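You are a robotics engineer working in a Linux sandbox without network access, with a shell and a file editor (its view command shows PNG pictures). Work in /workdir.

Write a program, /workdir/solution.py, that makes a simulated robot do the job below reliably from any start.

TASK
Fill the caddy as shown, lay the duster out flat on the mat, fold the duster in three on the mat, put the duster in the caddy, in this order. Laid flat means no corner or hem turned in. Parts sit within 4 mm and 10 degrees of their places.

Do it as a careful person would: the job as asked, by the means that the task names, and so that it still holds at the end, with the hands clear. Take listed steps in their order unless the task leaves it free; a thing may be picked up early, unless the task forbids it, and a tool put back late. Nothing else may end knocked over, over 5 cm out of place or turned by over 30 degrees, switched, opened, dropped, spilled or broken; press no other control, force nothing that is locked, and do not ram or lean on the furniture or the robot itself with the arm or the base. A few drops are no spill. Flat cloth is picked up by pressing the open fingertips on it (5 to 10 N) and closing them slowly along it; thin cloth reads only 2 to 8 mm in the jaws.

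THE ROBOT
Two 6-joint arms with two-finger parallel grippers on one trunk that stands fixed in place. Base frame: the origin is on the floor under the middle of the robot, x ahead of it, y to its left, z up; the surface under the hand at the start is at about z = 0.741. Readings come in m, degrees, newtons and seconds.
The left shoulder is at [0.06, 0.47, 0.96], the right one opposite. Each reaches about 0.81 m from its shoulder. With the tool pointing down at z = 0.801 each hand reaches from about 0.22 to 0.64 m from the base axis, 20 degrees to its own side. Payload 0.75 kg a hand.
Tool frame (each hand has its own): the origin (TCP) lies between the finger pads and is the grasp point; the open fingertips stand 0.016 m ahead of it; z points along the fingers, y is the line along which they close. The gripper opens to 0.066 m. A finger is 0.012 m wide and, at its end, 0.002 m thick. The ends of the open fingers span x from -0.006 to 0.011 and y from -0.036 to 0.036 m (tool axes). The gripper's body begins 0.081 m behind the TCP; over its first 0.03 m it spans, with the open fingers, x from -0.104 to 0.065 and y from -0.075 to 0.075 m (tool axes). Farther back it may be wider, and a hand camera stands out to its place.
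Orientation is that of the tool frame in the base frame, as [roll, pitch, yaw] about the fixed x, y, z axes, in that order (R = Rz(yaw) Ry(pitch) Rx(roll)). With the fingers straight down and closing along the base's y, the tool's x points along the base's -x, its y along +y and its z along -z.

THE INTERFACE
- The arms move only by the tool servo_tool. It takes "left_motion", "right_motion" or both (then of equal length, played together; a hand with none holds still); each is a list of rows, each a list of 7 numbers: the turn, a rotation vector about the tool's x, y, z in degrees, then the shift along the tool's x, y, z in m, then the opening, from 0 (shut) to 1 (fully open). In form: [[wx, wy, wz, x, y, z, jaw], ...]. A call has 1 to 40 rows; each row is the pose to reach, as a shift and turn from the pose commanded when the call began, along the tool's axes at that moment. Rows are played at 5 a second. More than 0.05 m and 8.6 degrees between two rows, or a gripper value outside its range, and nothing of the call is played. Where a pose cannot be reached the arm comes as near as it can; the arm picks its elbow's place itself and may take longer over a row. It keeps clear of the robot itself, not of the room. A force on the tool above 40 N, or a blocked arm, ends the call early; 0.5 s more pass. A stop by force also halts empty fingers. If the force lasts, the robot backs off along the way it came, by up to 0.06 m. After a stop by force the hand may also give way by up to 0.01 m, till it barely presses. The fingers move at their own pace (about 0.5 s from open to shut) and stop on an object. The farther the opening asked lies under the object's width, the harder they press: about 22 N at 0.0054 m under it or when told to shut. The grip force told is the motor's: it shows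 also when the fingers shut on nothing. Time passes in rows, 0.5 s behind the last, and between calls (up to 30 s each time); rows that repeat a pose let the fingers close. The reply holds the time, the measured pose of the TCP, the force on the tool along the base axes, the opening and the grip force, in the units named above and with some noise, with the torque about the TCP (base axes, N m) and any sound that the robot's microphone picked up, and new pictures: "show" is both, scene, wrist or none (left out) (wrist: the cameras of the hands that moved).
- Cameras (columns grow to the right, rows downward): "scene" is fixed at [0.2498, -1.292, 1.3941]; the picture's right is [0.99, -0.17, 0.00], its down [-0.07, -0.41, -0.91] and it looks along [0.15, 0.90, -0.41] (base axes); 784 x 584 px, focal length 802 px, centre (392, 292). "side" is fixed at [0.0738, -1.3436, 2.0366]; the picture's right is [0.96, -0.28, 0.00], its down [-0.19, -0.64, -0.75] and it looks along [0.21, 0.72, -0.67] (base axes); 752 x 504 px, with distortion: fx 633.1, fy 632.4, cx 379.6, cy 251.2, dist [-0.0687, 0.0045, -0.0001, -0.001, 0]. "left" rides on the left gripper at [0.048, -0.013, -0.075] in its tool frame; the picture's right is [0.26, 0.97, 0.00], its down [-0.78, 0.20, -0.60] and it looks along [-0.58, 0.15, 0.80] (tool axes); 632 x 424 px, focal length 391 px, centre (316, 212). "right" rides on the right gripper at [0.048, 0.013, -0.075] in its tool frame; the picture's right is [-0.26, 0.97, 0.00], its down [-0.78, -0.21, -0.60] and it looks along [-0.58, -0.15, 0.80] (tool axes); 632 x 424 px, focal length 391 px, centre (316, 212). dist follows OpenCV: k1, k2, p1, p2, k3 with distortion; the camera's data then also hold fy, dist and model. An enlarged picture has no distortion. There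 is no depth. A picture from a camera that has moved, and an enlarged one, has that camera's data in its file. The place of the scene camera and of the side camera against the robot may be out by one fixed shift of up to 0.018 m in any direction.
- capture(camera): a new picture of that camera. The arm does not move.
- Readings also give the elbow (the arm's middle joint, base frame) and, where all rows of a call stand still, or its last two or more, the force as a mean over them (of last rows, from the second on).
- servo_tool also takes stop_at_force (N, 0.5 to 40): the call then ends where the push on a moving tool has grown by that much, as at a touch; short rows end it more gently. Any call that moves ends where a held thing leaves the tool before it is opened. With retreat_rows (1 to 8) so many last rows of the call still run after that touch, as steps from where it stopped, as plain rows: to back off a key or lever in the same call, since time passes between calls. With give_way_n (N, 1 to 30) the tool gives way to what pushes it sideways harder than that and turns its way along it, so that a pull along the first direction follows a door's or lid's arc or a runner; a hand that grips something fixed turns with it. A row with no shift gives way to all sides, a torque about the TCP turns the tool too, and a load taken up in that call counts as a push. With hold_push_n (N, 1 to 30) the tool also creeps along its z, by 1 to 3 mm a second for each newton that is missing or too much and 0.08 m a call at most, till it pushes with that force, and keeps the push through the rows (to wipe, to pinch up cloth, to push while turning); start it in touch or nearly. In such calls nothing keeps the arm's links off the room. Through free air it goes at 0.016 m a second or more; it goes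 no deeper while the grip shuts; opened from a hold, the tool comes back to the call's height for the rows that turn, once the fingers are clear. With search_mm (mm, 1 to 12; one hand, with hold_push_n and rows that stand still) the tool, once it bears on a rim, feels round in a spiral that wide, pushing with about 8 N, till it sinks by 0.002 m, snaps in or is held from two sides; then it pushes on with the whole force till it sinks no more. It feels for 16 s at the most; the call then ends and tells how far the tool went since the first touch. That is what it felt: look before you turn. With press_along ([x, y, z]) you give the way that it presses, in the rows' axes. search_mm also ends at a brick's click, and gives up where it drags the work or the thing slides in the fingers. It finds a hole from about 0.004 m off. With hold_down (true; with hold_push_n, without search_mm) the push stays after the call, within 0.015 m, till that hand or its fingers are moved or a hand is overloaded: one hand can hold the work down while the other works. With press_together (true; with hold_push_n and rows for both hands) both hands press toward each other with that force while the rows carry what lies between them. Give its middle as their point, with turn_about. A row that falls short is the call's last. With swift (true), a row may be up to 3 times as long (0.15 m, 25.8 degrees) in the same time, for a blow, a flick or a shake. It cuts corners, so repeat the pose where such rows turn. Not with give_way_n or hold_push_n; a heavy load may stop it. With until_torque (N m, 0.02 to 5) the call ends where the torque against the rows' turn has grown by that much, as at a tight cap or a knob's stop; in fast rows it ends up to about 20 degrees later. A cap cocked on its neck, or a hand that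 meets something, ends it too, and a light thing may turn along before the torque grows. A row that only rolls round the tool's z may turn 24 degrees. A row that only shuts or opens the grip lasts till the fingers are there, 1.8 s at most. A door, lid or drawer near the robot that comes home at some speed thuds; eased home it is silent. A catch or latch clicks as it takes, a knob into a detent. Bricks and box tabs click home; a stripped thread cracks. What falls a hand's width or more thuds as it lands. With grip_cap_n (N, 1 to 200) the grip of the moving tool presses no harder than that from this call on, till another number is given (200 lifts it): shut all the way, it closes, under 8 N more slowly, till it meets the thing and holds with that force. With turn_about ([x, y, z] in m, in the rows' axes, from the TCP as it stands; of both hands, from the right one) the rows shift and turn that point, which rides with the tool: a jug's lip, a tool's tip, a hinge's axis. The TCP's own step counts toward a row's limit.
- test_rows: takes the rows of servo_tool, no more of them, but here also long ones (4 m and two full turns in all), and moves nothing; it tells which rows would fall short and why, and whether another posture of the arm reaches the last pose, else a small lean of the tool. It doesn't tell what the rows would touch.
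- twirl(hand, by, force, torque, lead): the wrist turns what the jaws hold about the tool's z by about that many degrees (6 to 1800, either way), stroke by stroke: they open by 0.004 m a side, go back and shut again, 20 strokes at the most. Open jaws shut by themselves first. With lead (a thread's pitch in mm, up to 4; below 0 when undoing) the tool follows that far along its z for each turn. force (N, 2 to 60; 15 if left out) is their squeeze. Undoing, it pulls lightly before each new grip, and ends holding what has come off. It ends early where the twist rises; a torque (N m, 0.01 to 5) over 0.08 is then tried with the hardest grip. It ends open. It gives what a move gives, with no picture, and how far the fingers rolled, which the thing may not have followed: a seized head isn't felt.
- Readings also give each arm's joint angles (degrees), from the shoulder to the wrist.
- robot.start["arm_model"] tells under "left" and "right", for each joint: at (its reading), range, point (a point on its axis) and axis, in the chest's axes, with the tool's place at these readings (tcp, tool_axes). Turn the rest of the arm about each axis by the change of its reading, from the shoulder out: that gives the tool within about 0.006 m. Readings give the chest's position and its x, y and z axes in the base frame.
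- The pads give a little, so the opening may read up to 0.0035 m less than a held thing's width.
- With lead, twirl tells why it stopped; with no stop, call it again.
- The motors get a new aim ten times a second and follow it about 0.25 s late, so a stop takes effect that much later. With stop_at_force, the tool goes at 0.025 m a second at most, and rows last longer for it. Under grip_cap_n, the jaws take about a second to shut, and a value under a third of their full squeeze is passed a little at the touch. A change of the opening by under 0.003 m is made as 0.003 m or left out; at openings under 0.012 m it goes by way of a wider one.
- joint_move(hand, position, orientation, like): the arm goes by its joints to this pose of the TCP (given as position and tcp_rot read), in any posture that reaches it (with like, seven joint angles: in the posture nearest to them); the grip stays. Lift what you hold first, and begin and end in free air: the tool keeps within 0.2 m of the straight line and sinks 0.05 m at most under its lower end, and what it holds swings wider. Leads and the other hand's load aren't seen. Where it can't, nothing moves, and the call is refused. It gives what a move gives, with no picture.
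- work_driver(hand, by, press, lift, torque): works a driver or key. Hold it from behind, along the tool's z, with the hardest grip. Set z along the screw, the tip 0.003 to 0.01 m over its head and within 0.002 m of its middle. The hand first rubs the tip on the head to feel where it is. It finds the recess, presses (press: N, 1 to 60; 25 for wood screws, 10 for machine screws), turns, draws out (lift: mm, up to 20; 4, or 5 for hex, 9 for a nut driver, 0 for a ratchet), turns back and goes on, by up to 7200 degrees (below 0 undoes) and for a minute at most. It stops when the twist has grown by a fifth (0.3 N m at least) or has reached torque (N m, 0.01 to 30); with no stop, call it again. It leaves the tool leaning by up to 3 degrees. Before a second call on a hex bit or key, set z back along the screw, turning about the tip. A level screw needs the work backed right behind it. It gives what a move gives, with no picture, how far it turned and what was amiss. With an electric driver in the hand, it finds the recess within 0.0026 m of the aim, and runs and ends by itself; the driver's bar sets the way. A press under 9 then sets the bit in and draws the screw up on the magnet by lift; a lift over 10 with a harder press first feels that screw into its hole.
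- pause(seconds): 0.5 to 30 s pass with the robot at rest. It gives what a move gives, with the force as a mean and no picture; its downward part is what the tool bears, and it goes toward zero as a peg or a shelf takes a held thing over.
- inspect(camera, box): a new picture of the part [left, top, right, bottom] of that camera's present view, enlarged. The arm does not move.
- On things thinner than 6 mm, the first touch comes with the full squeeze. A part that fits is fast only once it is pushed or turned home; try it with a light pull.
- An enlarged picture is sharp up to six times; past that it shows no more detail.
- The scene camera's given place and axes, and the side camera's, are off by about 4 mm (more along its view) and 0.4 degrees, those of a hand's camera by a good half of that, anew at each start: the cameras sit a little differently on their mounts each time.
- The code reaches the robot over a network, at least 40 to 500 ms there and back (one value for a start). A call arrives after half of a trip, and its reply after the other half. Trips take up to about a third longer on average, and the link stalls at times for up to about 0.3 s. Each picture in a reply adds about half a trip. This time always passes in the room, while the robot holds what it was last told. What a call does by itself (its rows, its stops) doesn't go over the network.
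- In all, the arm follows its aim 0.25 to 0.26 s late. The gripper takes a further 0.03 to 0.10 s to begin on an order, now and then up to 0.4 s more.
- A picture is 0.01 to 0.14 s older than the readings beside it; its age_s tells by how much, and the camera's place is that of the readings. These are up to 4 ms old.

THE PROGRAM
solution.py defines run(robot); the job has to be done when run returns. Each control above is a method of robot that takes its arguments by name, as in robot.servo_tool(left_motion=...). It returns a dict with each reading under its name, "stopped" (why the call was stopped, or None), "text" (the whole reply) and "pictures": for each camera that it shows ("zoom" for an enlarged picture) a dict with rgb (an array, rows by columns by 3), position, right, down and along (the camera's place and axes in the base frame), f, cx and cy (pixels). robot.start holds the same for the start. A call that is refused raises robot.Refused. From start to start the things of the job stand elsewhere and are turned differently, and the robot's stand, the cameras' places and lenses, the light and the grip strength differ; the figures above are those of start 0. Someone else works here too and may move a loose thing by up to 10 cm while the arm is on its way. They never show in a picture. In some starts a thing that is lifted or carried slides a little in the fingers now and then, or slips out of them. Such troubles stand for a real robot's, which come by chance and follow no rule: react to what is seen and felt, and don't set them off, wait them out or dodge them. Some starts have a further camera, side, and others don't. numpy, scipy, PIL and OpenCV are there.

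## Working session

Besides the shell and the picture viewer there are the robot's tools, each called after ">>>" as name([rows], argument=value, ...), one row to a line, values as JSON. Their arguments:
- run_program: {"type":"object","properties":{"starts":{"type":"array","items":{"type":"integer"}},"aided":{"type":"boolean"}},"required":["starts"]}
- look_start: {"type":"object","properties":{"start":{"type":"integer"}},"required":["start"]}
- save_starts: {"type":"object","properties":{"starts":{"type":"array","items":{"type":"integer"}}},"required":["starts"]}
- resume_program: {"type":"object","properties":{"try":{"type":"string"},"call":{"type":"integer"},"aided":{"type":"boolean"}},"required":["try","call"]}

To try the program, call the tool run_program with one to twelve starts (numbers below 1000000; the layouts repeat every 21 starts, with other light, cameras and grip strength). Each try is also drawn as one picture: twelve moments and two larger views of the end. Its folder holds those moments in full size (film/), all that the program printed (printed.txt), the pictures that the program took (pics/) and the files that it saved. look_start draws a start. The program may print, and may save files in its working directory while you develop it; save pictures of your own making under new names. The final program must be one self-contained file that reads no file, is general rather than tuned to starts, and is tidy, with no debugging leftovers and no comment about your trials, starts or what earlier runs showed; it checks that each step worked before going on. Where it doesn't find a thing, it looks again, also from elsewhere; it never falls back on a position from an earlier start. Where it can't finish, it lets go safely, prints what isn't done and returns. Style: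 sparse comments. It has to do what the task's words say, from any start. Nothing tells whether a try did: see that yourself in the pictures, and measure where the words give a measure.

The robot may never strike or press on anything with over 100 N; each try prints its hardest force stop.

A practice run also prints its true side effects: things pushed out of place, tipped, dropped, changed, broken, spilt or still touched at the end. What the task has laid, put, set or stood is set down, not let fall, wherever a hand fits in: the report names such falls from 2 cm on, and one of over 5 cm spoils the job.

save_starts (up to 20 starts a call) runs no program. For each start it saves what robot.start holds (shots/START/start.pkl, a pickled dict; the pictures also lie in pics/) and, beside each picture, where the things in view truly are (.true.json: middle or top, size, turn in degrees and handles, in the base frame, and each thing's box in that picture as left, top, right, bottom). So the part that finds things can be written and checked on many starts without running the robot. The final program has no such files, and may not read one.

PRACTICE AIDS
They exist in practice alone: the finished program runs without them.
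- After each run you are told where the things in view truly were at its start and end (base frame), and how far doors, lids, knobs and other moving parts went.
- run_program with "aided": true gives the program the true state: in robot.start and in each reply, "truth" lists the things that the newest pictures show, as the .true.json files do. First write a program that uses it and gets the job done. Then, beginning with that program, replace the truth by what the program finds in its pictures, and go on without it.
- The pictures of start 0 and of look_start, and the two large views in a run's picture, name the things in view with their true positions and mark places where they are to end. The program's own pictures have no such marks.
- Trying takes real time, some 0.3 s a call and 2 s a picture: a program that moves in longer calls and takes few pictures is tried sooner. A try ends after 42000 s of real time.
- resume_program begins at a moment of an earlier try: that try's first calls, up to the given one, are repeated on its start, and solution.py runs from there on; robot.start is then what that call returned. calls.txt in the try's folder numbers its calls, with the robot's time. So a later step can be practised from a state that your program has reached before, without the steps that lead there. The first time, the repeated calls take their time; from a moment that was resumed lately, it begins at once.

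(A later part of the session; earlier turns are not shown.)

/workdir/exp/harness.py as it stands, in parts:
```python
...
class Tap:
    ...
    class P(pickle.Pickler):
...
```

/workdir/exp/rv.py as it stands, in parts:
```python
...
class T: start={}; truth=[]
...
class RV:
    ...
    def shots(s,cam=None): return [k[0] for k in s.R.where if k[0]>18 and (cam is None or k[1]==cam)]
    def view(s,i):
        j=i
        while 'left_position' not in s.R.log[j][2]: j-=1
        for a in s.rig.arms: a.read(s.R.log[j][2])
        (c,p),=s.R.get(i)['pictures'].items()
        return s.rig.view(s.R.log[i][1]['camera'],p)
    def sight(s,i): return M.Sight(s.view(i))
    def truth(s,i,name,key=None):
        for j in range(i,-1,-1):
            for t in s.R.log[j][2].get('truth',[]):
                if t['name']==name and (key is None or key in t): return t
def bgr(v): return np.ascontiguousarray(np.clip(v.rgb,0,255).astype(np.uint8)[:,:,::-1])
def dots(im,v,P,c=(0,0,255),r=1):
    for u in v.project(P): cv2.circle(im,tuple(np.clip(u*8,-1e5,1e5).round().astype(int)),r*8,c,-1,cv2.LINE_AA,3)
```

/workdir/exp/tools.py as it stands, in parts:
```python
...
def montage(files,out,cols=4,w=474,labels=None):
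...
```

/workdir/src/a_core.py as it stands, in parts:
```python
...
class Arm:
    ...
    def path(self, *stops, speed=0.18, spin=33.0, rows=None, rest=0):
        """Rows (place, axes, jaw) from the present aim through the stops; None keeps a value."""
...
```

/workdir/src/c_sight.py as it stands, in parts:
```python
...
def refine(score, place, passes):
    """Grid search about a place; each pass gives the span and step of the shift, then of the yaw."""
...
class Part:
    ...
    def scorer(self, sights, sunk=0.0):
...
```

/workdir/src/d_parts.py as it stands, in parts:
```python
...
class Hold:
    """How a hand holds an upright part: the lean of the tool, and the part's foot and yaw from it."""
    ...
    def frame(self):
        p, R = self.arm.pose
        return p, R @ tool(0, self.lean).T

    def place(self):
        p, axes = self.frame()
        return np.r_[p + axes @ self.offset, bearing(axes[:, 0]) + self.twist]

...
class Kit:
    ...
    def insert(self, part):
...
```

View /tmp/a.png

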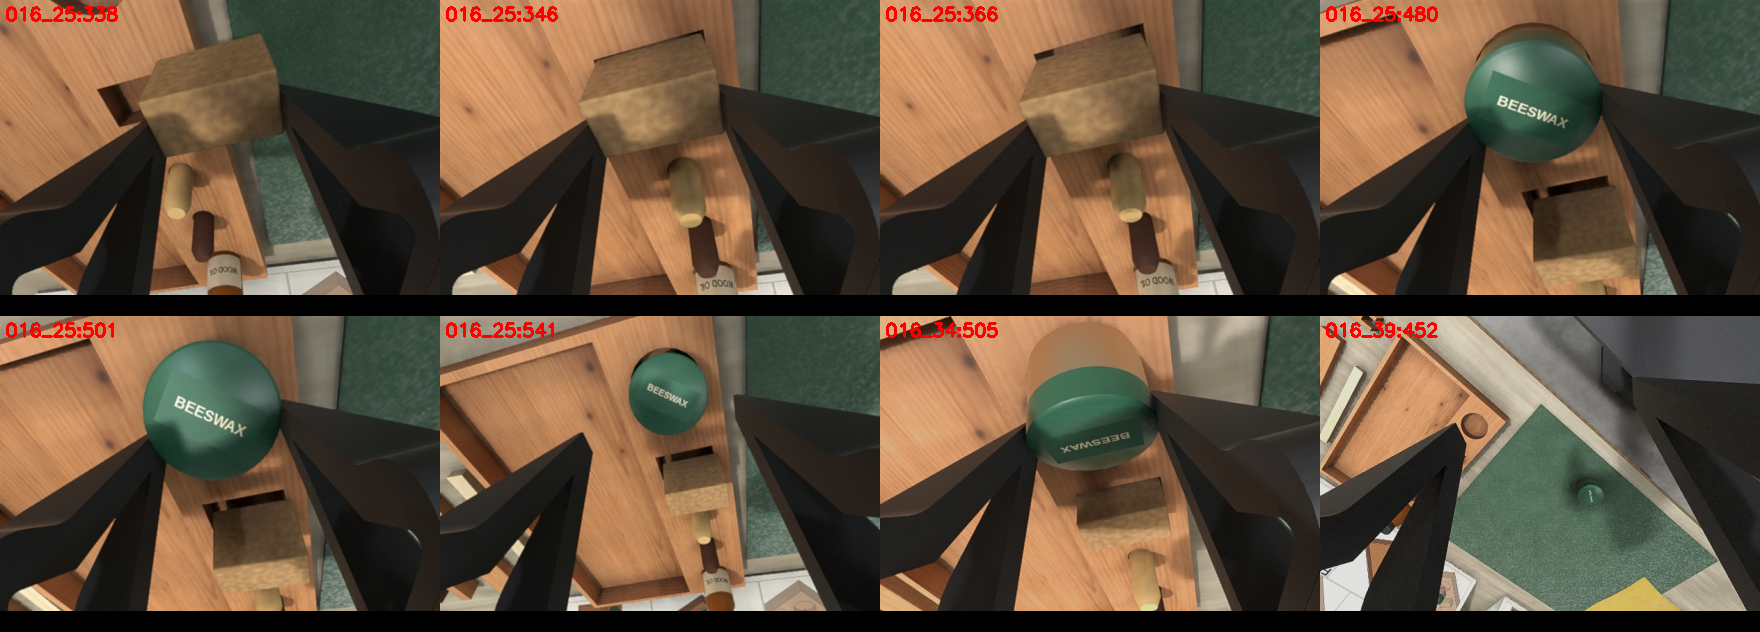

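```bash
cd /workdir; cat > exp/t_hand.py <<'E'
import sys,re,time; sys.path.insert(0,'/workdir/exp')
from rv import *
rows=[]
for run in sys.argv[1:]:
    r=RV(run); arm=r.rig.right; P={p.name:p for p in M.PARTS}; L=open(r.d+'/notes.txt').readlines(); cur=None
    for l in L:
        i=int(l[1:].split()[0]) if l[0]=='[' else 0
        m=re.search(r'note (\w+ \w+)',l)
        if m: part=P[m.group(1)]
        m=re.search(r'offset ([\d.]+) \S+ \[([^\]]*)\]',l)
        if m and (i+1,'right') in r.R.where and 'shut right' in prev:
            h=M.Hold(arm,part,float(m.group(1)),0 if part.round else 90); h.offset=np.array(m.group(2).split(),float)/1e3
            s=r.sight(i+1); pl=h.place(); A=h.frame()[1]
            f,q=M.refine(part.scorer([s]),pl,[(0.006,0.0005,0,1),(0.0006,0.0002,0 if part.round else 2,0.5)])
            cur=[run,part.name[:6],h.offset[0]*1e3,f,(A.T@(q-pl)[:3])[:2]*1e3,q[3]-pl[3],[],None,h]; rows.append(cur)
        if 'local caddy' in l and cur[7] is None:
            s=r.sight(i); h=cur[8]; pl=h.place(); A=h.frame()[1]
            f,q=M.refine(part.scorer([s]),pl,[(0.006,0.0005,0,1),(0.0006,0.0002,0,0.5)]); cur[7]=(f,(A.T@(q-pl)[:3])[:2]*1e3)
        m=re.search(r"TRY .{6} \S+ (\w) \[([^\]]*)\] IN.*'tilt', (\d+)",l)
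        if m and int(m.group(3))<3:
            D=np.array([re.split('[,|]',x) for x in re.findall(r' d\(([^)]*)\)',l)],float); D=D[(D[:,2]<-6)]
            cur[6].append(D[0,:2]+np.array(m.group(2).split(),float))
        prev=l
for c in rows:
    S=np.array(c[6]).reshape(-1,2)
    print(c[0][4:],c[1],'off %.1f'%c[2],'vis %.2f'%c[3],c[4].round(1),c[5],'| %.2f'%c[7][0] if c[7] else '',c[7][1].round(1) if c[7] else '','| seat x',(S[:,0].min().round(1),S[:,0].max().round(1)) if len(S) else '','y',(S[:,1].min().round(1),S[:,1].max().round(1)) if len(S) else '',len(S))
E
python3 exp/t_hand.py 016_22 016_25 016_34 016_36 016_37 016_39 | sed 's/np.float64//g; s/  */ /g'
```

```text
22 oil bo off -2.1 vis 0.21 [-1.4 0.4] 0.0 | 0.15 [-0.8 -0.1] | seat x ((-2.9), (-0.6)) y ((-2.9), (-0.8)) 4
22 dark s off -5.4 vis 0.35 [ 1. -0.3] 0.0 | 0.36 [ 0.1 -1.2] | seat x ((-0.2), (2.4)) y ((-3.0), (0.2)) 5
22 pale s off -2.4 vis 0.33 [ 2.2 -0.9] 0.0 | 0.30 [ 1.4 -0.7] | seat x ((-1.5), (1.2)) y ((-1.9), (0.4)) 6
22 cork b off -4.3 vis 0.39 [ 1.3 -0.2] 0.5 | 0.32 [ 0.9 -1.4] | seat x ((-1.4), (0.1)) y ((-1.2), (0.6)) 5
22 beeswa off -9.0 vis 0.36 [ 1. -0.2] 0.0 | 0.22 [ 0.8 -0.5] | seat x ((-1.2), (2.5)) y ((-3.0), (0.6)) 6
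25 oil bo off 0.1 vis 0.14 [ 1.4 -0.1] 0.0 | 0.13 [ 0.6 -1.1] | seat x ((-0.7), (0.7)) y ((-2.7), (-1.2)) 3
25 dark s off -2.3 vis 0.39 [ 1. -0.2] 0.0 | 0.34 [ 1.1 -0.4] | seat x ((-0.1), (2.4)) y ((-0.5), (1.6)) 3
25 pale s off -3.8 vis 0.38 [ 2.2 -0.4] 0.0 | 0.23 [ 2.5 -0.6] | seat x ((-1.0), (0.3)) y ((-1.3), (0.5)) 4
25 cork b off -7.8 vis 0.39 [ 1.7 -0.6] -1.0 | 0.31 [ 1.4 -0.8] | seat x y 0
25 beeswa off -8.2 vis 0.26 [-0.2 -0.7] 0.0 | 0.20 [ 0.3 -0.2] | seat x ((0.1), (0.1)) y ((0.1), (0.1)) 1
34 oil bo off -3.1 vis 0.19 [ 1. -0.2] 0.0 | 0.14 [ 0.4 -1.3] | seat x ((-2.5), (0.7)) y ((-2.5), (0.2)) 6
34 dark s off -3.4 vis 0.43 [ 0.3 -0.6] 0.0 | 0.31 [ 1. -0.2] | seat x ((-1.7), (2.4)) y ((-2.2), (-0.1)) 3
34 pale s off -5.3 vis 0.51 [ 1.4 -0.3] 0.0 | 0.32 [ 1.3 -0.5] | seat x ((-2.1), (2.6)) y ((-3.2), (0.2)) 4
34 cork b off -5.8 vis 0.36 [1.1 0. ] 1.0 | 0.27 [ 1.5 -0.7] | seat x ((-1.4), (0.4)) y ((-3.2), (0.7)) 5
34 beeswa off -2.8 vis 0.38 [-0.4 -0.3] 0.0 | 0.16 [ 2.5 -3.2] | seat x ((-0.4), (3.9)) y ((-0.8), (-0.4)) 2
36 oil bo off -4.0 vis 0.13 [0.3 0.1] 0.0 | 0.12 [ 0.1 -1.2] | seat x ((-1.0), (-0.5)) y ((-1.6), (-0.3)) 3
36 dark s off -3.9 vis 0.45 [ 0.6 -0.5] 0.0 | 0.34 [ 1. -0.3] | seat x ((-0.7), (-0.7)) y ((-1.2), (-1.2)) 1
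36 pale s off -4.7 vis 0.55 [ 0.9 -0.6] 0.0 | 0.27 [ 1.4 -1.4] | seat x ((-1.4), (0.1)) y ((-1.8), (-0.7)) 3
36 cork b off -5.6 vis 0.43 [ 2.2 -0.4] 0.0 | 0.38 [ 2. -0.7] | seat x ((-0.1), (0.5)) y ((-1.1), (-0.4)) 3
36 beeswa off -1.5 vis 0.27 [-0.2 -0.1] 0.0 | 0.16 [ 3.9 -2.4] | seat x ((-2.3), (2.3)) y ((-4.0), (0.2)) 6
37 oil bo off -1.5 vis 0.11 [ 1.5 -0.8] 0.0 | 0.05 [-3.9 -0.4] | seat x ((-0.7), (-0.7)) y ((-2.3), (-2.3)) 1
37 dark s off -1.5 vis 0.40 [-0.2 -0.2] 0.0 | 0.26 [-0.8 -0.4] | seat x ((0.7), (2.2)) y ((-1.5), (0.1)) 2
37 pale s off -2.0 vis 0.40 [ 0.5 -0.2] 0.0 | 0.30 [-0. -0.5] | seat x ((-0.7), (1.8)) y ((-1.5), (0.0)) 5
37 cork b off -0.9 vis 0.22 [-0.8 1.7] -0.5 | 0.24 [ 0.5 -0.5] | seat x ((-1.6), (0.6)) y ((-3.6), (0.1)) 5
37 beeswa off -3.5 vis 0.26 [-0.1 -0.3] 0.0 | 0.16 [ 4.7 -2.6] | seat x ((-1.1), (2.2)) y ((-2.9), (-0.2)) 5
39 oil bo off -1.9 vis 0.18 [-1.4 0.3] 0.0 | 0.14 [ 2. -1.2] | seat x ((-1.6), (2.9)) y ((-3.3), (0.5)) 5
39 dark s off -4.0 vis 0.48 [ 1. -0.3] 0.0 | 0.37 [ 2. -0.2] | seat x ((-1.3), (2.9)) y ((-0.8), (1.4)) 6
39 pale s off -8.2 vis 0.56 [ 1.7 -0.9] 0.0 | 0.27 [ 1.7 -0.2] | seat x ((-1.4), (0.0)) y ((0.1), (0.2)) 4
39 cork b off -5.1 vis 0.46 [ 1.5 -0.6] -0.5 | 0.33 [ 1.7 -0.5] | seat x ((-1.6), (-0.2)) y ((-2.6), (0.3)) 3
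39 beeswa off -3.6 vis 0.26 [-0.2 -0.7] 0.0 | seat x y 0
39 beeswa off -3.5 vis 0.43 [ 0.1 -0.2] 0.0 | 0.19 [ 0.3 -1. ] | seat x ((-0.8), (3.9)) y ((-0.2), (0.6)) 3
```

```bash
cd /workdir; for s in 19 0 10 13 16; do grep -E "corner|see" runs/016_start$s/notes.txt | grep -v CRASH | tail -3 | cut -c1-200; done; sed -n '9,$p' runs/016_start1/notes.txt | grep -v view | cut -c1-175
python3 - <<'E'
import sys; sys.path.insert(0,'/workdir/exp')
from rv import *
ims=[];lab=[]
for run in ['016_19','016_0','016_10','016_13','016_16']:
    r=RV(run); sh=r.shots()
    for i in (sh[-1:] if run!='016_10' else sh[-4:]):
        v=r.view(i); im=bgr(v); t=r.truth(i,'duster')
        dots(im,v,np.array(t['own_corners'])+r.gauge,r=4); ims.append(im); lab.append(f'{run}:{i}')
montage(ims,'/tmp/a.png',4,440,lab)
E
```

```text
[36 t=55] see 0.995 1.0 [0.2877 0.286 ] [([0.412, -0.102]), ([0.672, -0.018]), ([0.58 , 0.241]), ([0.317, 0.148])]
[38 t=58] corner [0.3172 0.1481] -22 [(([-0.002, 0. ]), -21)]
[39 t=58] corner [0.4124 -0.1015] 61 []
[35 t=52] see 0.986 1.0 [0.2898 0.2848] [([0.417, -0.093]), ([0.682, -0.024]), ([0.598, 0.241]), ([0.335, 0.164])]
[37 t=57] corner [0.3349 0.1638] -28 [(([0.002, -0.001]), -27)]
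[38 t=57] corner [0.4174 -0.0925] 55 []
[37 t=50] corner [0.4156 -0.1058] 67 [(([0.001, -0. ]), 64)]
[52 t=75] see 0.964 1.0 [0.2856 0.2804] [([0.331, -0.136]), ([0.607, -0.136]), ([0.605, 0.137]), ([0.33 , 0.137])]
[54 t=79] corner [0.3304 0.1366] -43 []
[20 t=28] see 0.5 0.93 [0.249 0.2273] [([0.44 , 0.271]), ([0.512, 0.167]), ([0.68 , 0.214]), ([0.689, 0.27 ]), ([0.673, 0.382]), ([0.455, 0.309])]
[22 t=32] corner [0.5118 0.1667] 60 []
[33 t=52] see 0.79 1.0 [0.277 0.2732] [([0.472, -0.092]), ([0.665, 0.229]), ([0.398, 0.168])]
[35 t=57] corner [0.3985 0.1676] -29 [(([-0.003, 0.001]), -27)]
[36 t=57] corner [0.4717 -0.0922] 68 []
[20 t=26] see 0.484 1.0 [0.2278 0.2188] [([0.468, 0.256]), ([0.635, 0.302]), ([0.645, 0.358]), ([0.631, 0.47 ]), ([0.419, 0.473])]
[20 t=26]  duster [[0.413, 0.481, 0.741], [0.462, 0.261, 0.746], [0.633, 0.311, 0.742], [0.626, 0.48, 0.742]] 0.51 0.786
[22 t=29] corner [0.4677 0.2555] 62 [(([-0.001, 0.002]), 60)]
[28 t=37] pinch [(0.0012, 20.7)]
[29 t=40] carried [(0.0012, ([-11., 17., 3.]))]
[35 t=47] see 0.798 1.0 [0.2768 0.2739] [([0.368, -0.096]), ([0.568, 0.221]), ([0.301, 0.164])]
[35 t=47]  duster [[0.296, 0.166, 0.749], [0.369, -0.097, 0.752], [0.57, 0.047, 0.744], [0.565, 0.228, 0.746]] 0.82 0.776
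[37 t=51] corner [0.301 0.1638] -33 [(([-0., -0.]), -29)]
[38 t=51] corner [0.3681 -0.0959] 60 [(([0.003, -0.005]), 68)]
[43 t=63] pinch [(0.0016, 21.1), (0.0016, 21.2)]
[44 t=67] carried [(0.0016, ([-19., 12., -7.])), (0.0016, ([-18., -10., -6.]))]
[45 t=72] carried [(0.0016, ([8., -9., -6.])), (0.0016, ([7., 8., -7.]))]
[51 t=79] see 0.966 1.0 [0.2881 0.2822] [([0.285, -0.129]), ([0.552, -0.138]), ([0.552, 0.135]), ([0.276, 0.138])]
[51 t=79]  duster [[0.273, 0.141, 0.749], [0.28, -0.132, 0.758], [0.552, -0.135, 0.747], [0.551, 0.143, 0.744]] 0.99 0.758
[53 t=83] corner [0.2764 0.1375] -44 [(([-0., 0.]), -42)]
[54 t=83] corner [0.2851 -0.1293] 42 [(([-0.006, -0.003]), 41)]
[61 t=97] STOPPED stopped in row 3 (left hand): the held thing left the tool; the commanded pose is now the measured one
[62 t=98] pinch [(0.0, 16.4), (0.0014, 21.1)]
[65 t=100] corner [0.2759 0.1376] -43 [(([-0.003, -0.006]), -41)]
[70 t=107] pinch [(0.0018, 20.6)]
[71 t=108] carried [(0.0016, ([6., -8., -8.])), (0.0014, ([-1., -1., -7.]))]
[72 t=111] carried [(0.0016, ([-14., 11., -1.])), (0.0014, ([-13., -10., -1.]))]
[73 t=111] top duster [[0.474, 0.125, 0.914], [0.472, -0.113, 0.916], [0.534, -0.118, 0.746], [0.515, 0.161, 0.744]] 0.34 0.916
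[74 t=113] carried [(0.0016, ([-16., 10., 2.])), (0.0014, ([-9., -5., 2.]))]
[75 t=113] out duster [[0.545, 0.126, 0.845], [0.546, -0.115, 0.84], [0.534, -0.117, 0.745], [0.515, 0.161, 0.744]] 0.45 0.845
[76 t=116] carried [(0.0016, ([4., -3., 5.])), (0.0014, ([4., 1., 4.]))]
[82 t=124] see 0.334 1.0 [0.2963 0.0982] [([0.453, -0.132]), ([0.542, -0.129]), ([0.526, 0.164]), ([0.445, 0.151])]
[82 t=124]  duster [[0.433, 0.138, 0.756], [0.449, -0.122, 0.756], [0.534, -0.116, 0.744], [0.513, 0.161, 0.744]] 0.35 0.763
[83 t=124] folded duster [[0.433, 0.138, 0.756], [0.449, -0.122, 0.756], [0.534, -0.116, 0.744], [0.513, 0.161, 0.744]] 0.35 0.763
[91 t=134] pinch [(0.0083, 21.0)]
[92 t=137] STOPPED stopped in row 12 (right hand): the force on the tool passed its limit at 40 N (the readings are from after the stop); the commanded pose is now the m
[93 t=139] carried [(0.0083, ([1., 1., -7.]))]
[94 t=144] carried [(0.0083, ([1., 1., -1.]))]
[95 t=146] carried [(0.0083, ([-11., -0., -4.]))]
[96 t=146] above duster [[0.618, -0.391, 0.798], [0.549, -0.379, 0.999], [0.55, -0.415, 0.817], [0.534, -0.409, 0.749]] 0.13 1.039
[97 t=151] carried [(0.0083, ([3., -1., 4.]))]
[102 t=157] end duster [[0.55, -0.461, 0.747], [0.313, -0.352, 0.769], [0.476, -0.412, 0.747], [0.53, -0.402, 0.748]] 0.4 0.811
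[102 t=157] end
```

View /tmp/a.png

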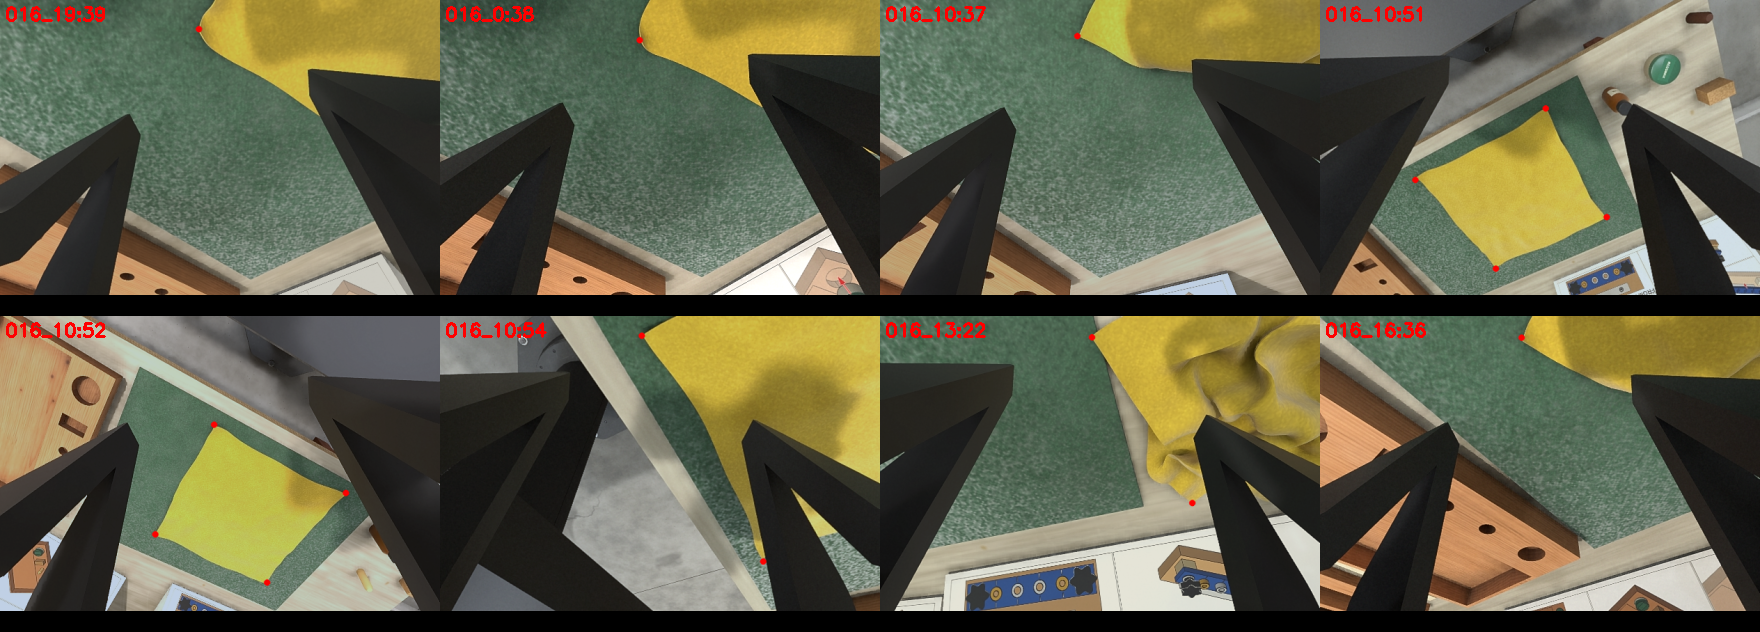

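```bash
cd /workdir && wc -l src/*.py exp/*.py && cat build.sh && cat src/a_core.py
```

```text
   404 src/a_core.py
   246 src/b_bench.py
   219 src/c_sight.py
   288 src/d_parts.py
   269 src/e_cloth.py
    70 exp/base0.py
    84 exp/cloth0.py
    92 exp/cloth1.py
    24 exp/ds.py
    20 exp/e1.py
    79 exp/e10.py
    23 exp/e11.py
    23 exp/e12.py
    18 exp/e2.py
    29 exp/e3.py
    15 exp/e4.py
    28 exp/e5.py
    42 exp/e6.py
    46 exp/e7.py
    58 exp/e8.py
    88 exp/e9.py
    40 exp/fit1.py
    47 exp/fit2.py
    54 exp/fit3.py
    69 exp/fit_finger.py
    54 exp/harness.py
    48 exp/kin.py
    20 exp/mkdata.py
    81 exp/mock.py
     8 exp/ortho.py
    44 exp/parts1.py
    11 exp/pics.py
    23 exp/replay.py
    26 exp/rv.py
    26 exp/stiff.py
    26 exp/t_hand.py
    11 exp/t_mat.py
    15 exp/t_sv.py
    19 exp/t_tin.py
    21 exp/t_told.py
    28 exp/t_told2.py
    23 exp/tools.py
    16 exp/top.py
     7 exp/tries.py
  2882 total
cat src/a_core.py src/b_bench.py src/c_sight.py src/d_parts.py src/e_cloth.py exp/harness.py exp/parts1.py $1 > solution.py
"""Fill the care kit caddy, then spread, fold and stow the duster."""
from functools import lru_cache
from itertools import product

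import cv2
import numpy as np
from scipy import ndimage
from scipy.optimize import least_squares
from scipy.spatial import cKDTree
from scipy.spatial.transform import Rotation

BENCH = 0.740
MAT_TOP = BENCH + 0.003
BENCH_RGB = np.array([180.0, 170.0, 150.0])
MAT_RGB = np.array([80.0, 105.0, 85.0])
MAT_HALF = np.array([0.1847, 0.2497])
OPENING = 0.066
TIP = np.array([0.0035, 0.0, 0.016])
WRIST = 0.200
EASY_REACH = 0.562
FULL_REACH = 0.588
UP = np.array([0.0, 0.0, 1.0])
JOINTS = [0, 1, 3, 4, 5, 6]
# How far each joint gives per N m.
GIVE = np.radians([0.17, 0.17, 0.09, 0.43, 0.27, 0.54])


class Failed(Exception):
    """A step could not be done."""


def unit(v):
    v = np.asarray(v, float)
    return v / (np.linalg.norm(v, axis=-1, keepdims=True) + 1e-12)


def norm(v):
    return float(np.linalg.norm(v))


def turn(vector):
    return cv2.Rodrigues(np.asarray(vector, float))[0]


def turn_of(matrix):
    return Rotation.from_matrix(matrix).as_rotvec()


def heading(degrees):
    return np.array([np.cos(np.radians(degrees)), np.sin(np.radians(degrees))])


def bearing(v):
    return float(np.degrees(np.arctan2(v[1], v[0])))


def wrap(degrees, period=360.0):
    return (degrees + period / 2) % period - period / 2


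def at(xy, z):
    return np.array([xy[0], xy[1], z], float)


def planar(degrees):
    c, s = heading(degrees)
    return np.array([[c, -s], [s, c]])


def tool(facing, lean=0.0, toward=None):
    """Fingers down, closing across `facing`, along which the camera looks; they lean that way, or `toward`."""
    toward = facing if toward is None else toward
    return Rotation.from_euler("ZYZ", [toward, -lean, facing - toward], degrees=True).as_matrix() @ np.diag([-1.0, 1.0, -1.0])


class Arm:
    """One arm: its readings, what it was told, and the corrections that give its true pose."""

    def __init__(self, name, start):
        model = start["arm_model"][name]
        chest = np.array(start["chest position"])
        self.name = name
        self.side = 1.0 if name == "left" else -1.0
        self.zero = np.radians(model["at"])[JOINTS]
        self.limits = np.radians(model["range"])[JOINTS]
        self.points = np.array(model["point"])[JOINTS] + chest
        self.axes = unit(np.array(model["axis"])[JOINTS])
        self.home = np.array(model["tcp"]) + chest, Rotation.from_matrix(np.array(model["tool_axes"]).T).as_matrix()
        self.shoulder = self.points[1]
        self.offset = np.zeros(6)
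        self.mount = np.zeros(6)
        self.read(start)
        self.jaw = 1.0
        # Per joint: the error of `told` and the friction against its usual size, with their covariance.
        self.play = np.tile([0.0, 1.0], (6, 1))
        self.doubt = np.tile(np.diag([0.0, 0.3 ** 2]), (6, 1, 1))
        self.resync()
        picture = start["pictures"][name]
        p, R = self.reading
        self.eye = R.T @ (picture["position"] - p), R.T @ axes_of(picture)

    def chain(self, q):
        R, t = np.eye(3), np.zeros(3)
        axes, points = [], []
        for axis, point, angle in zip(self.axes, self.points, q - self.zero):
            axes.append(R @ axis)
            points.append(R @ point + t)
            step = turn(axis * angle)
            t = t + R @ (point - step @ point)
            R = R @ step
        return R @ self.home[0] + t, R @ self.home[1], np.array(axes), np.array(points)

    def forward(self, q):
        return self.chain(q)[:2]

    def jacobian(self, q):
        p, _, axes, points = self.chain(q)
        return np.vstack([np.cross(axes, p - points).T, axes.T])

    def inverse(self, p, R, q):
        q = np.array(q, float)
        for _ in range(40):
            p1, R1, axes, points = self.chain(q)
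            error = np.r_[p - p1, turn_of(R @ R1.T)]
            if np.abs(error).max() < 2e-6:
                break
            J = np.vstack([np.cross(axes, p1 - points).T, axes.T])
            step = np.linalg.solve(J.T @ J + 1e-6 * np.eye(6), J.T @ error)
            q += step * min(1.0, 0.4 / np.abs(step).max())
            q[2] = max(q[2], np.radians(18))
        return q

    def read(self, reply):
        get = lambda key: np.array(reply[f"{self.name}_{key}"], float)
        self.reading = get("position"), Rotation.from_euler("xyz", get("tcp_rot"), degrees=True).as_matrix()
        self.q = self.inverse(*self.reading, np.radians(get("joint angles"))[JOINTS])
        self.gap = float(get("finger_gap"))
        self.squeeze = float(get("gripper_force"))
        self.force = np.array(reply.get(f"{self.name}_mean force", get("wrist_force")), float)

    def resync(self):
        """Take the present pose as the commanded one, as the robot does after a stop."""
        self.told = self.reading
        self.aim_q = self.q.copy()
        self.slip = np.zeros(6)
        self.play[:, 0] = 0
        self.doubt[:, 0, :] = self.doubt[:, :, 0] = 0
        self.doubt[:, 0, 0] = np.radians(0.6) ** 2

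    def drag(self, q):
        """The usual sag and friction of the joints, as angles."""
        p, R = self.forward(q)
        lever = max(norm((p - 0.12 * R[:, 2] - self.shoulder)[:2]), 0.3) - 0.35
        return np.radians([0, -4.2 * lever, 0, 0, 0, 0]), np.radians([0.14, 0.75 + 2.2 * lever, 0.45, 0.25, 0.35, 0.15])

    def learn(self):
        """Update the friction model from where a move through free air has ended."""
        sag, friction = self.drag(self.q)
        lag = self.inverse(*self.told, self.q) - self.q - sag
        for j in np.flatnonzero(np.abs(self.slip) > 0.99):
            h = np.array([1.0, self.slip[j] * friction[j]])
            P = self.doubt[j] + np.diag([np.radians(0.12) ** 2, 0.03 ** 2])
            gain = P @ h / (h @ P @ h + np.radians(0.2) ** 2)
            self.play[j] += gain * np.clip(lag[j] - h @ self.play[j], -0.025, 0.025)
            self.doubt[j] = P - np.outer(gain, h @ P)
        self.play[:, 1] = np.clip(self.play[:, 1], 0.3, 2.2)

    @property
    def pose(self):
        return self.forward(self.q + self.offset)

    @property
    def aim(self):
        return self.forward(self.aim_q + self.offset)

    def facing(self, xy):
        return bearing(np.asarray(xy)[:2] - self.shoulder[:2])

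    def stretch(self, p, R):
        return norm(p - WRIST * R[:, 2] - self.shoulder)

    def lean_for(self, tips, facing, toward=None, least=0.0, most=38.0):
        """The smallest lean with which the fingertips reach all these points with ease, or just."""
        for lean in np.arange(least, most + 0.1, 1.0):
            R = tool(facing, lean, toward)
            stretch = max(self.stretch(tip - R @ TIP, R) for tip in tips)
            if stretch <= EASY_REACH + (FULL_REACH - EASY_REACH) * min(lean / 38, 1) ** 2:
                return float(lean)
        return None

    def path(self, *stops, speed=0.18, spin=33.0, rows=None, rest=0):
        """Rows (place, axes, jaw) from the present aim through the stops; None keeps a value."""
        p0, R0 = self.aim
        jaw0, out = self.jaw, []
        for stop in stops:
            p, R, jaw = (tuple(stop) + (None, None))[:3]
            p = p0 if p is None else np.asarray(p, float)
            R = R0 if R is None else R
            jaw = jaw0 if jaw is None else jaw
            swing = self.swing(p0, R0, p, R)
            n = rows or int(np.ceil(max(1, 5 * norm(p - p0) / speed, 5 * swing[0] / spin)))
            for t in np.arange(1, n + 1) / n:
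                out.append((p0 + (p - p0) * t, swing[1](t), jaw0 + (jaw - jaw0) * t))
            p0, R0, jaw0 = p, R, jaw
        return out + out[-1:] * rest

    def swing(self, p0, R0, p1, R1):
        """Angle and course of a turn that keeps the wrist's roll off its end stops."""
        f0, f1 = (bearing([R[1, 1], -R[0, 1]]) for R in (R0, R1))
        a0, a1 = self.facing(p0), self.facing(p1)
        yaw = np.radians(wrap(f1 - a1) - wrap(f0 - a0) + wrap(a1 - a0))
        rest = turn_of(R0.T @ turn(-yaw * UP) @ R1)
        return np.degrees(np.hypot(yaw, norm(rest))), lambda t: turn(t * yaw * UP) @ R0 @ turn(t * rest)

    def commands(self, path, push=None):
        """Commanded poses for a path of true poses, with sag and friction made up for."""
        aim, slip, out = self.aim_q, self.slip, []
        for p, R, jaw in path:
            q = self.inverse(p, R, aim + self.offset) - self.offset
            if norm(self.forward(q + self.offset)[0] - p) > 0.004 or np.abs(q - aim).max() > 1.0:
                raise Failed(f"the {self.name} hand cannot reach {p.round(2)}")
            sag, friction = self.drag(q)
            slip = np.clip(slip + 3.0 * (q - aim) / friction, -1, 1)
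            aim, told = q, q + sag + self.play[:, 0] + slip * friction * self.play[:, 1]
            if push:
                told = told + GIVE * (self.jacobian(q)[:3].T @ (-push * UP))
            told[2] = max(told[2], np.radians(16))
            out.append((self.forward(told), jaw, aim, slip))
        return out


def room(one, other):
    """The space left between two hands at these poses."""
    balls = np.array([[0.0, 0.0, -0.01], [-0.02, 0.0, -0.11], [0.0, 0.0, -0.19]])
    radii = np.array([0.03, 0.082, 0.06])
    a, b = (pose[0] + balls @ pose[1].T for pose in (one, other))
    return float((np.linalg.norm(a[:, None] - b, axis=-1) - radii[:, None] - radii).min())


def axes_of(picture):
    return np.array([picture["right"], picture["down"], picture["along"]], float).T


def rough_gain(rgb):
    """Gains that give the pale parts of a picture the bench's share of red."""
    pixels = cv2.blur(np.asarray(rgb, np.float32), (5, 5))[::3, ::3].reshape(-1, 3)
    pale = pixels[(pixels.min(1) > 0.6 * np.percentile(pixels[:, 1], 90)) & (pixels.max(1) < 1.45 * pixels.min(1))]
    red = np.median(pale[:, 0] / pale[:, 1]) if len(pale) > 300 else BENCH_RGB[0] / BENCH_RGB[1]
    return np.array([BENCH_RGB[0] / BENCH_RGB[1] / red, 1.0, 1.0])


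class View:
    """A picture with the corrected place of its camera."""

    def __init__(self, picture, gain, arm=None, shift=None):
        self.gain = np.float32(gain)
        self.rgb = np.asarray(picture["rgb"], np.float32) * self.gain
        self.f = np.array([picture["f"], picture.get("fy", picture["f"])], float)
        self.centre = np.array([picture["cx"], picture["cy"]], float) - 0.5
        if picture.get("dist") is not None:
            K = np.array([[self.f[0], 0, self.centre[0]], [0, self.f[1], self.centre[1]], [0, 0, 1]])
            self.rgb = cv2.undistort(self.rgb, K, np.array(picture["dist"], float))
        self.given = np.array(picture["position"], float), axes_of(picture)
        self.c, self.C = self.given
        self.arm = arm.name if arm else None
        if arm:
            self.q, self.gap = arm.q.copy(), arm.gap
            self.read = arm.forward(self.q)
            self.correct(arm, arm.offset, arm.mount)
        elif shift is not None:
            self.move(shift)

    def correct(self, arm, offset, mount):
        p, R = self.tool = arm.forward(self.q + offset)
        swing = R @ self.read[1].T
        self.C = swing @ self.given[1] @ turn(mount[:3])
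        self.c = p + swing @ (self.given[0] - self.read[0] + self.given[1] @ mount[3:])

    def move(self, shift):
        self.C, self.c = self.given[1] @ turn(shift[:3]), self.given[0] + shift[3:]

    def project(self, points):
        local = (np.asarray(points, float) - self.c) @ self.C
        return local[..., :2] / np.maximum(local[..., 2:], 1e-4) * self.f + self.centre

    def rays(self, pixels):
        flat = (np.asarray(pixels, float) - self.centre) / self.f
        return np.concatenate([flat, np.ones(flat.shape[:-1] + (1,))], -1) @ self.C.T

    def onto(self, pixels, z):
        rays = self.rays(pixels)
        return self.c + rays * ((z - self.c[2]) / np.minimum(rays[..., 2:], -1e-3))

    def inside(self, pixels, margin=0):
        h, w = self.rgb.shape[:2]
        u, v = pixels[..., 0], pixels[..., 1]
        return (u >= margin) & (u <= w - 1 - margin) & (v >= margin) & (v <= h - 1 - margin)

    def sample(self, image, points, outside=0):
        """The image's values at a grid of points in the room."""
        uv = np.clip(self.project(points), -1e4, 1e4).astype(np.float32)
        return cv2.remap(image, uv[..., 0], uv[..., 1], cv2.INTER_LINEAR, borderValue=outside)


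class Rig:
    """The robot, moved and seen in true coordinates."""

    def __init__(self, robot):
        self.robot = robot
        self.left, self.right = self.arms = [Arm(name, robot.start) for name in ("left", "right")]
        self.fixed = {name: np.zeros(6) for name in ("scene", "side") if name in robot.start["pictures"]}
        self.gain = {name: rough_gain(picture["rgb"]) for name, picture in robot.start["pictures"].items()}
        self.stopped = None

    def take(self, reply):
        for arm in self.arms:
            arm.read(reply)
        self.stopped = reply["stopped"]
        self.text = reply["text"]
        return reply

    def view(self, name, picture):
        if name in self.fixed:
            return View(picture, self.gain[name], shift=self.fixed[name])
        return View(picture, self.gain[name], getattr(self, name))

    def look(self, name, box=None):
        if box is None:
            return self.view(name, self.robot.capture(camera=name)["pictures"][name])
        return self.view(name, self.robot.inspect(camera=name, box=[int(v) for v in box])["pictures"]["zoom"])

    def play(self, paths, push=None, touch=False, **options):
        """Play {arm: rows}; returns False if the robot stopped early."""
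        n = max(len(path) for path in paths.values())
        paths = {arm: path + path[-1:] * (n - len(path)) for arm, path in paths.items()}
        free = push is None and not touch and not options
        push = push or {}
        rooms = [room(*poses) for poses in zip(*(paths.get(arm, [arm.aim] * n) for arm in self.arms))]
        if min(rooms) < min(0, room(self.left.aim, self.right.aim) - 0.005):
            raise Failed("the hands would meet")
        for _ in range(3):
            if self.send(self.subdivide({arm: arm.commands(path, push.get(arm)) for arm, path in paths.items()}), **options):
                for arm in paths if free else ():
                    arm.learn()
                return True
            # With a straight elbow, friction alone can read as an overload: go on more slowly.
            if not (free and "limit" in self.stopped and any(arm.q[2] < np.radians(60) for arm in paths)):
                break
            done = np.argmin(sum(np.array([norm(row[0] - arm.pose[0]) + 0.1 * norm(row[1] - arm.pose[1]) for row in path])
                                 for arm, path in paths.items()))
            paths = {arm: arm.path(*path[done:], rows=2) for arm, path in paths.items()}
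        return False

    def send(self, plans, **options):
        for first in range(0, len(next(iter(plans.values()))), 40):
            motions = {}
            for arm, plan in plans.items():
                p0, R0 = arm.told
                motions[arm.name + "_motion"] = [
                    np.r_[np.degrees(turn_of(R0.T @ R)), R0.T @ (p - p0), np.clip(jaw, 0, 1)].tolist()
                    for (p, R), jaw, _, _ in plan[first:first + 40]]
            self.take(self.robot.servo_tool(**motions, **options))
            for arm, plan in plans.items():
                arm.told, arm.jaw, arm.aim_q, arm.slip = plan[first:first + 40][-1]
                if self.stopped:
                    arm.resync()
            if self.stopped:
                return False
        return True

    @staticmethod
    def subdivide(plans):
        """Split the rows that are too long for the robot."""
        out = {arm: [] for arm in plans}
        last = {arm: arm.told for arm in plans}
        for step in zip(*plans.values()):
            moves = [(row[0][0] - last[arm][0], turn_of(last[arm][1].T @ row[0][1])) for arm, row in zip(plans, step)]
            n = int(np.ceil(max(max(norm(d) / 0.048, np.degrees(norm(w)) / 8.3, 1) for d, w in moves)))
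            for arm, row, (d, w) in zip(plans, step, moves):
                p, R = last[arm]
                out[arm] += [((p + d * k / n, R @ turn(w * k / n)),) + row[1:] for k in range(1, n + 1)]
                last[arm] = row[0]
        return out

    def move(self, arm, *stops, speed=0.18, spin=33.0, rows=None, rest=0, **options):
        return self.play({arm: arm.path(*stops, speed=speed, spin=spin, rows=rows, rest=rest)}, **options)

    def settle(self, *arms, within=0.0015, tries=3):
        """Nudge the joints till the tools are where they were aimed."""
        for _ in range(tries):
            plans = {}
            for arm in arms:
                if norm(arm.pose[0] - arm.aim[0]) > within:
                    error, told = arm.aim_q - arm.q, arm.inverse(*arm.told, arm.q)
                    slip = np.where(np.abs(error) > np.radians(0.12), np.sign(error), arm.slip)
                    told = told + error + 0.8 * (slip - arm.slip) * arm.drag(arm.q)[1] * arm.play[:, 1]
                    told[2] = max(told[2], np.radians(16))
                    plans[arm] = [(arm.forward(told), arm.jaw, arm.aim_q, slip)]
            if not plans or not self.send(self.subdivide(plans)):
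                return
            for arm in plans:
                arm.learn()
```

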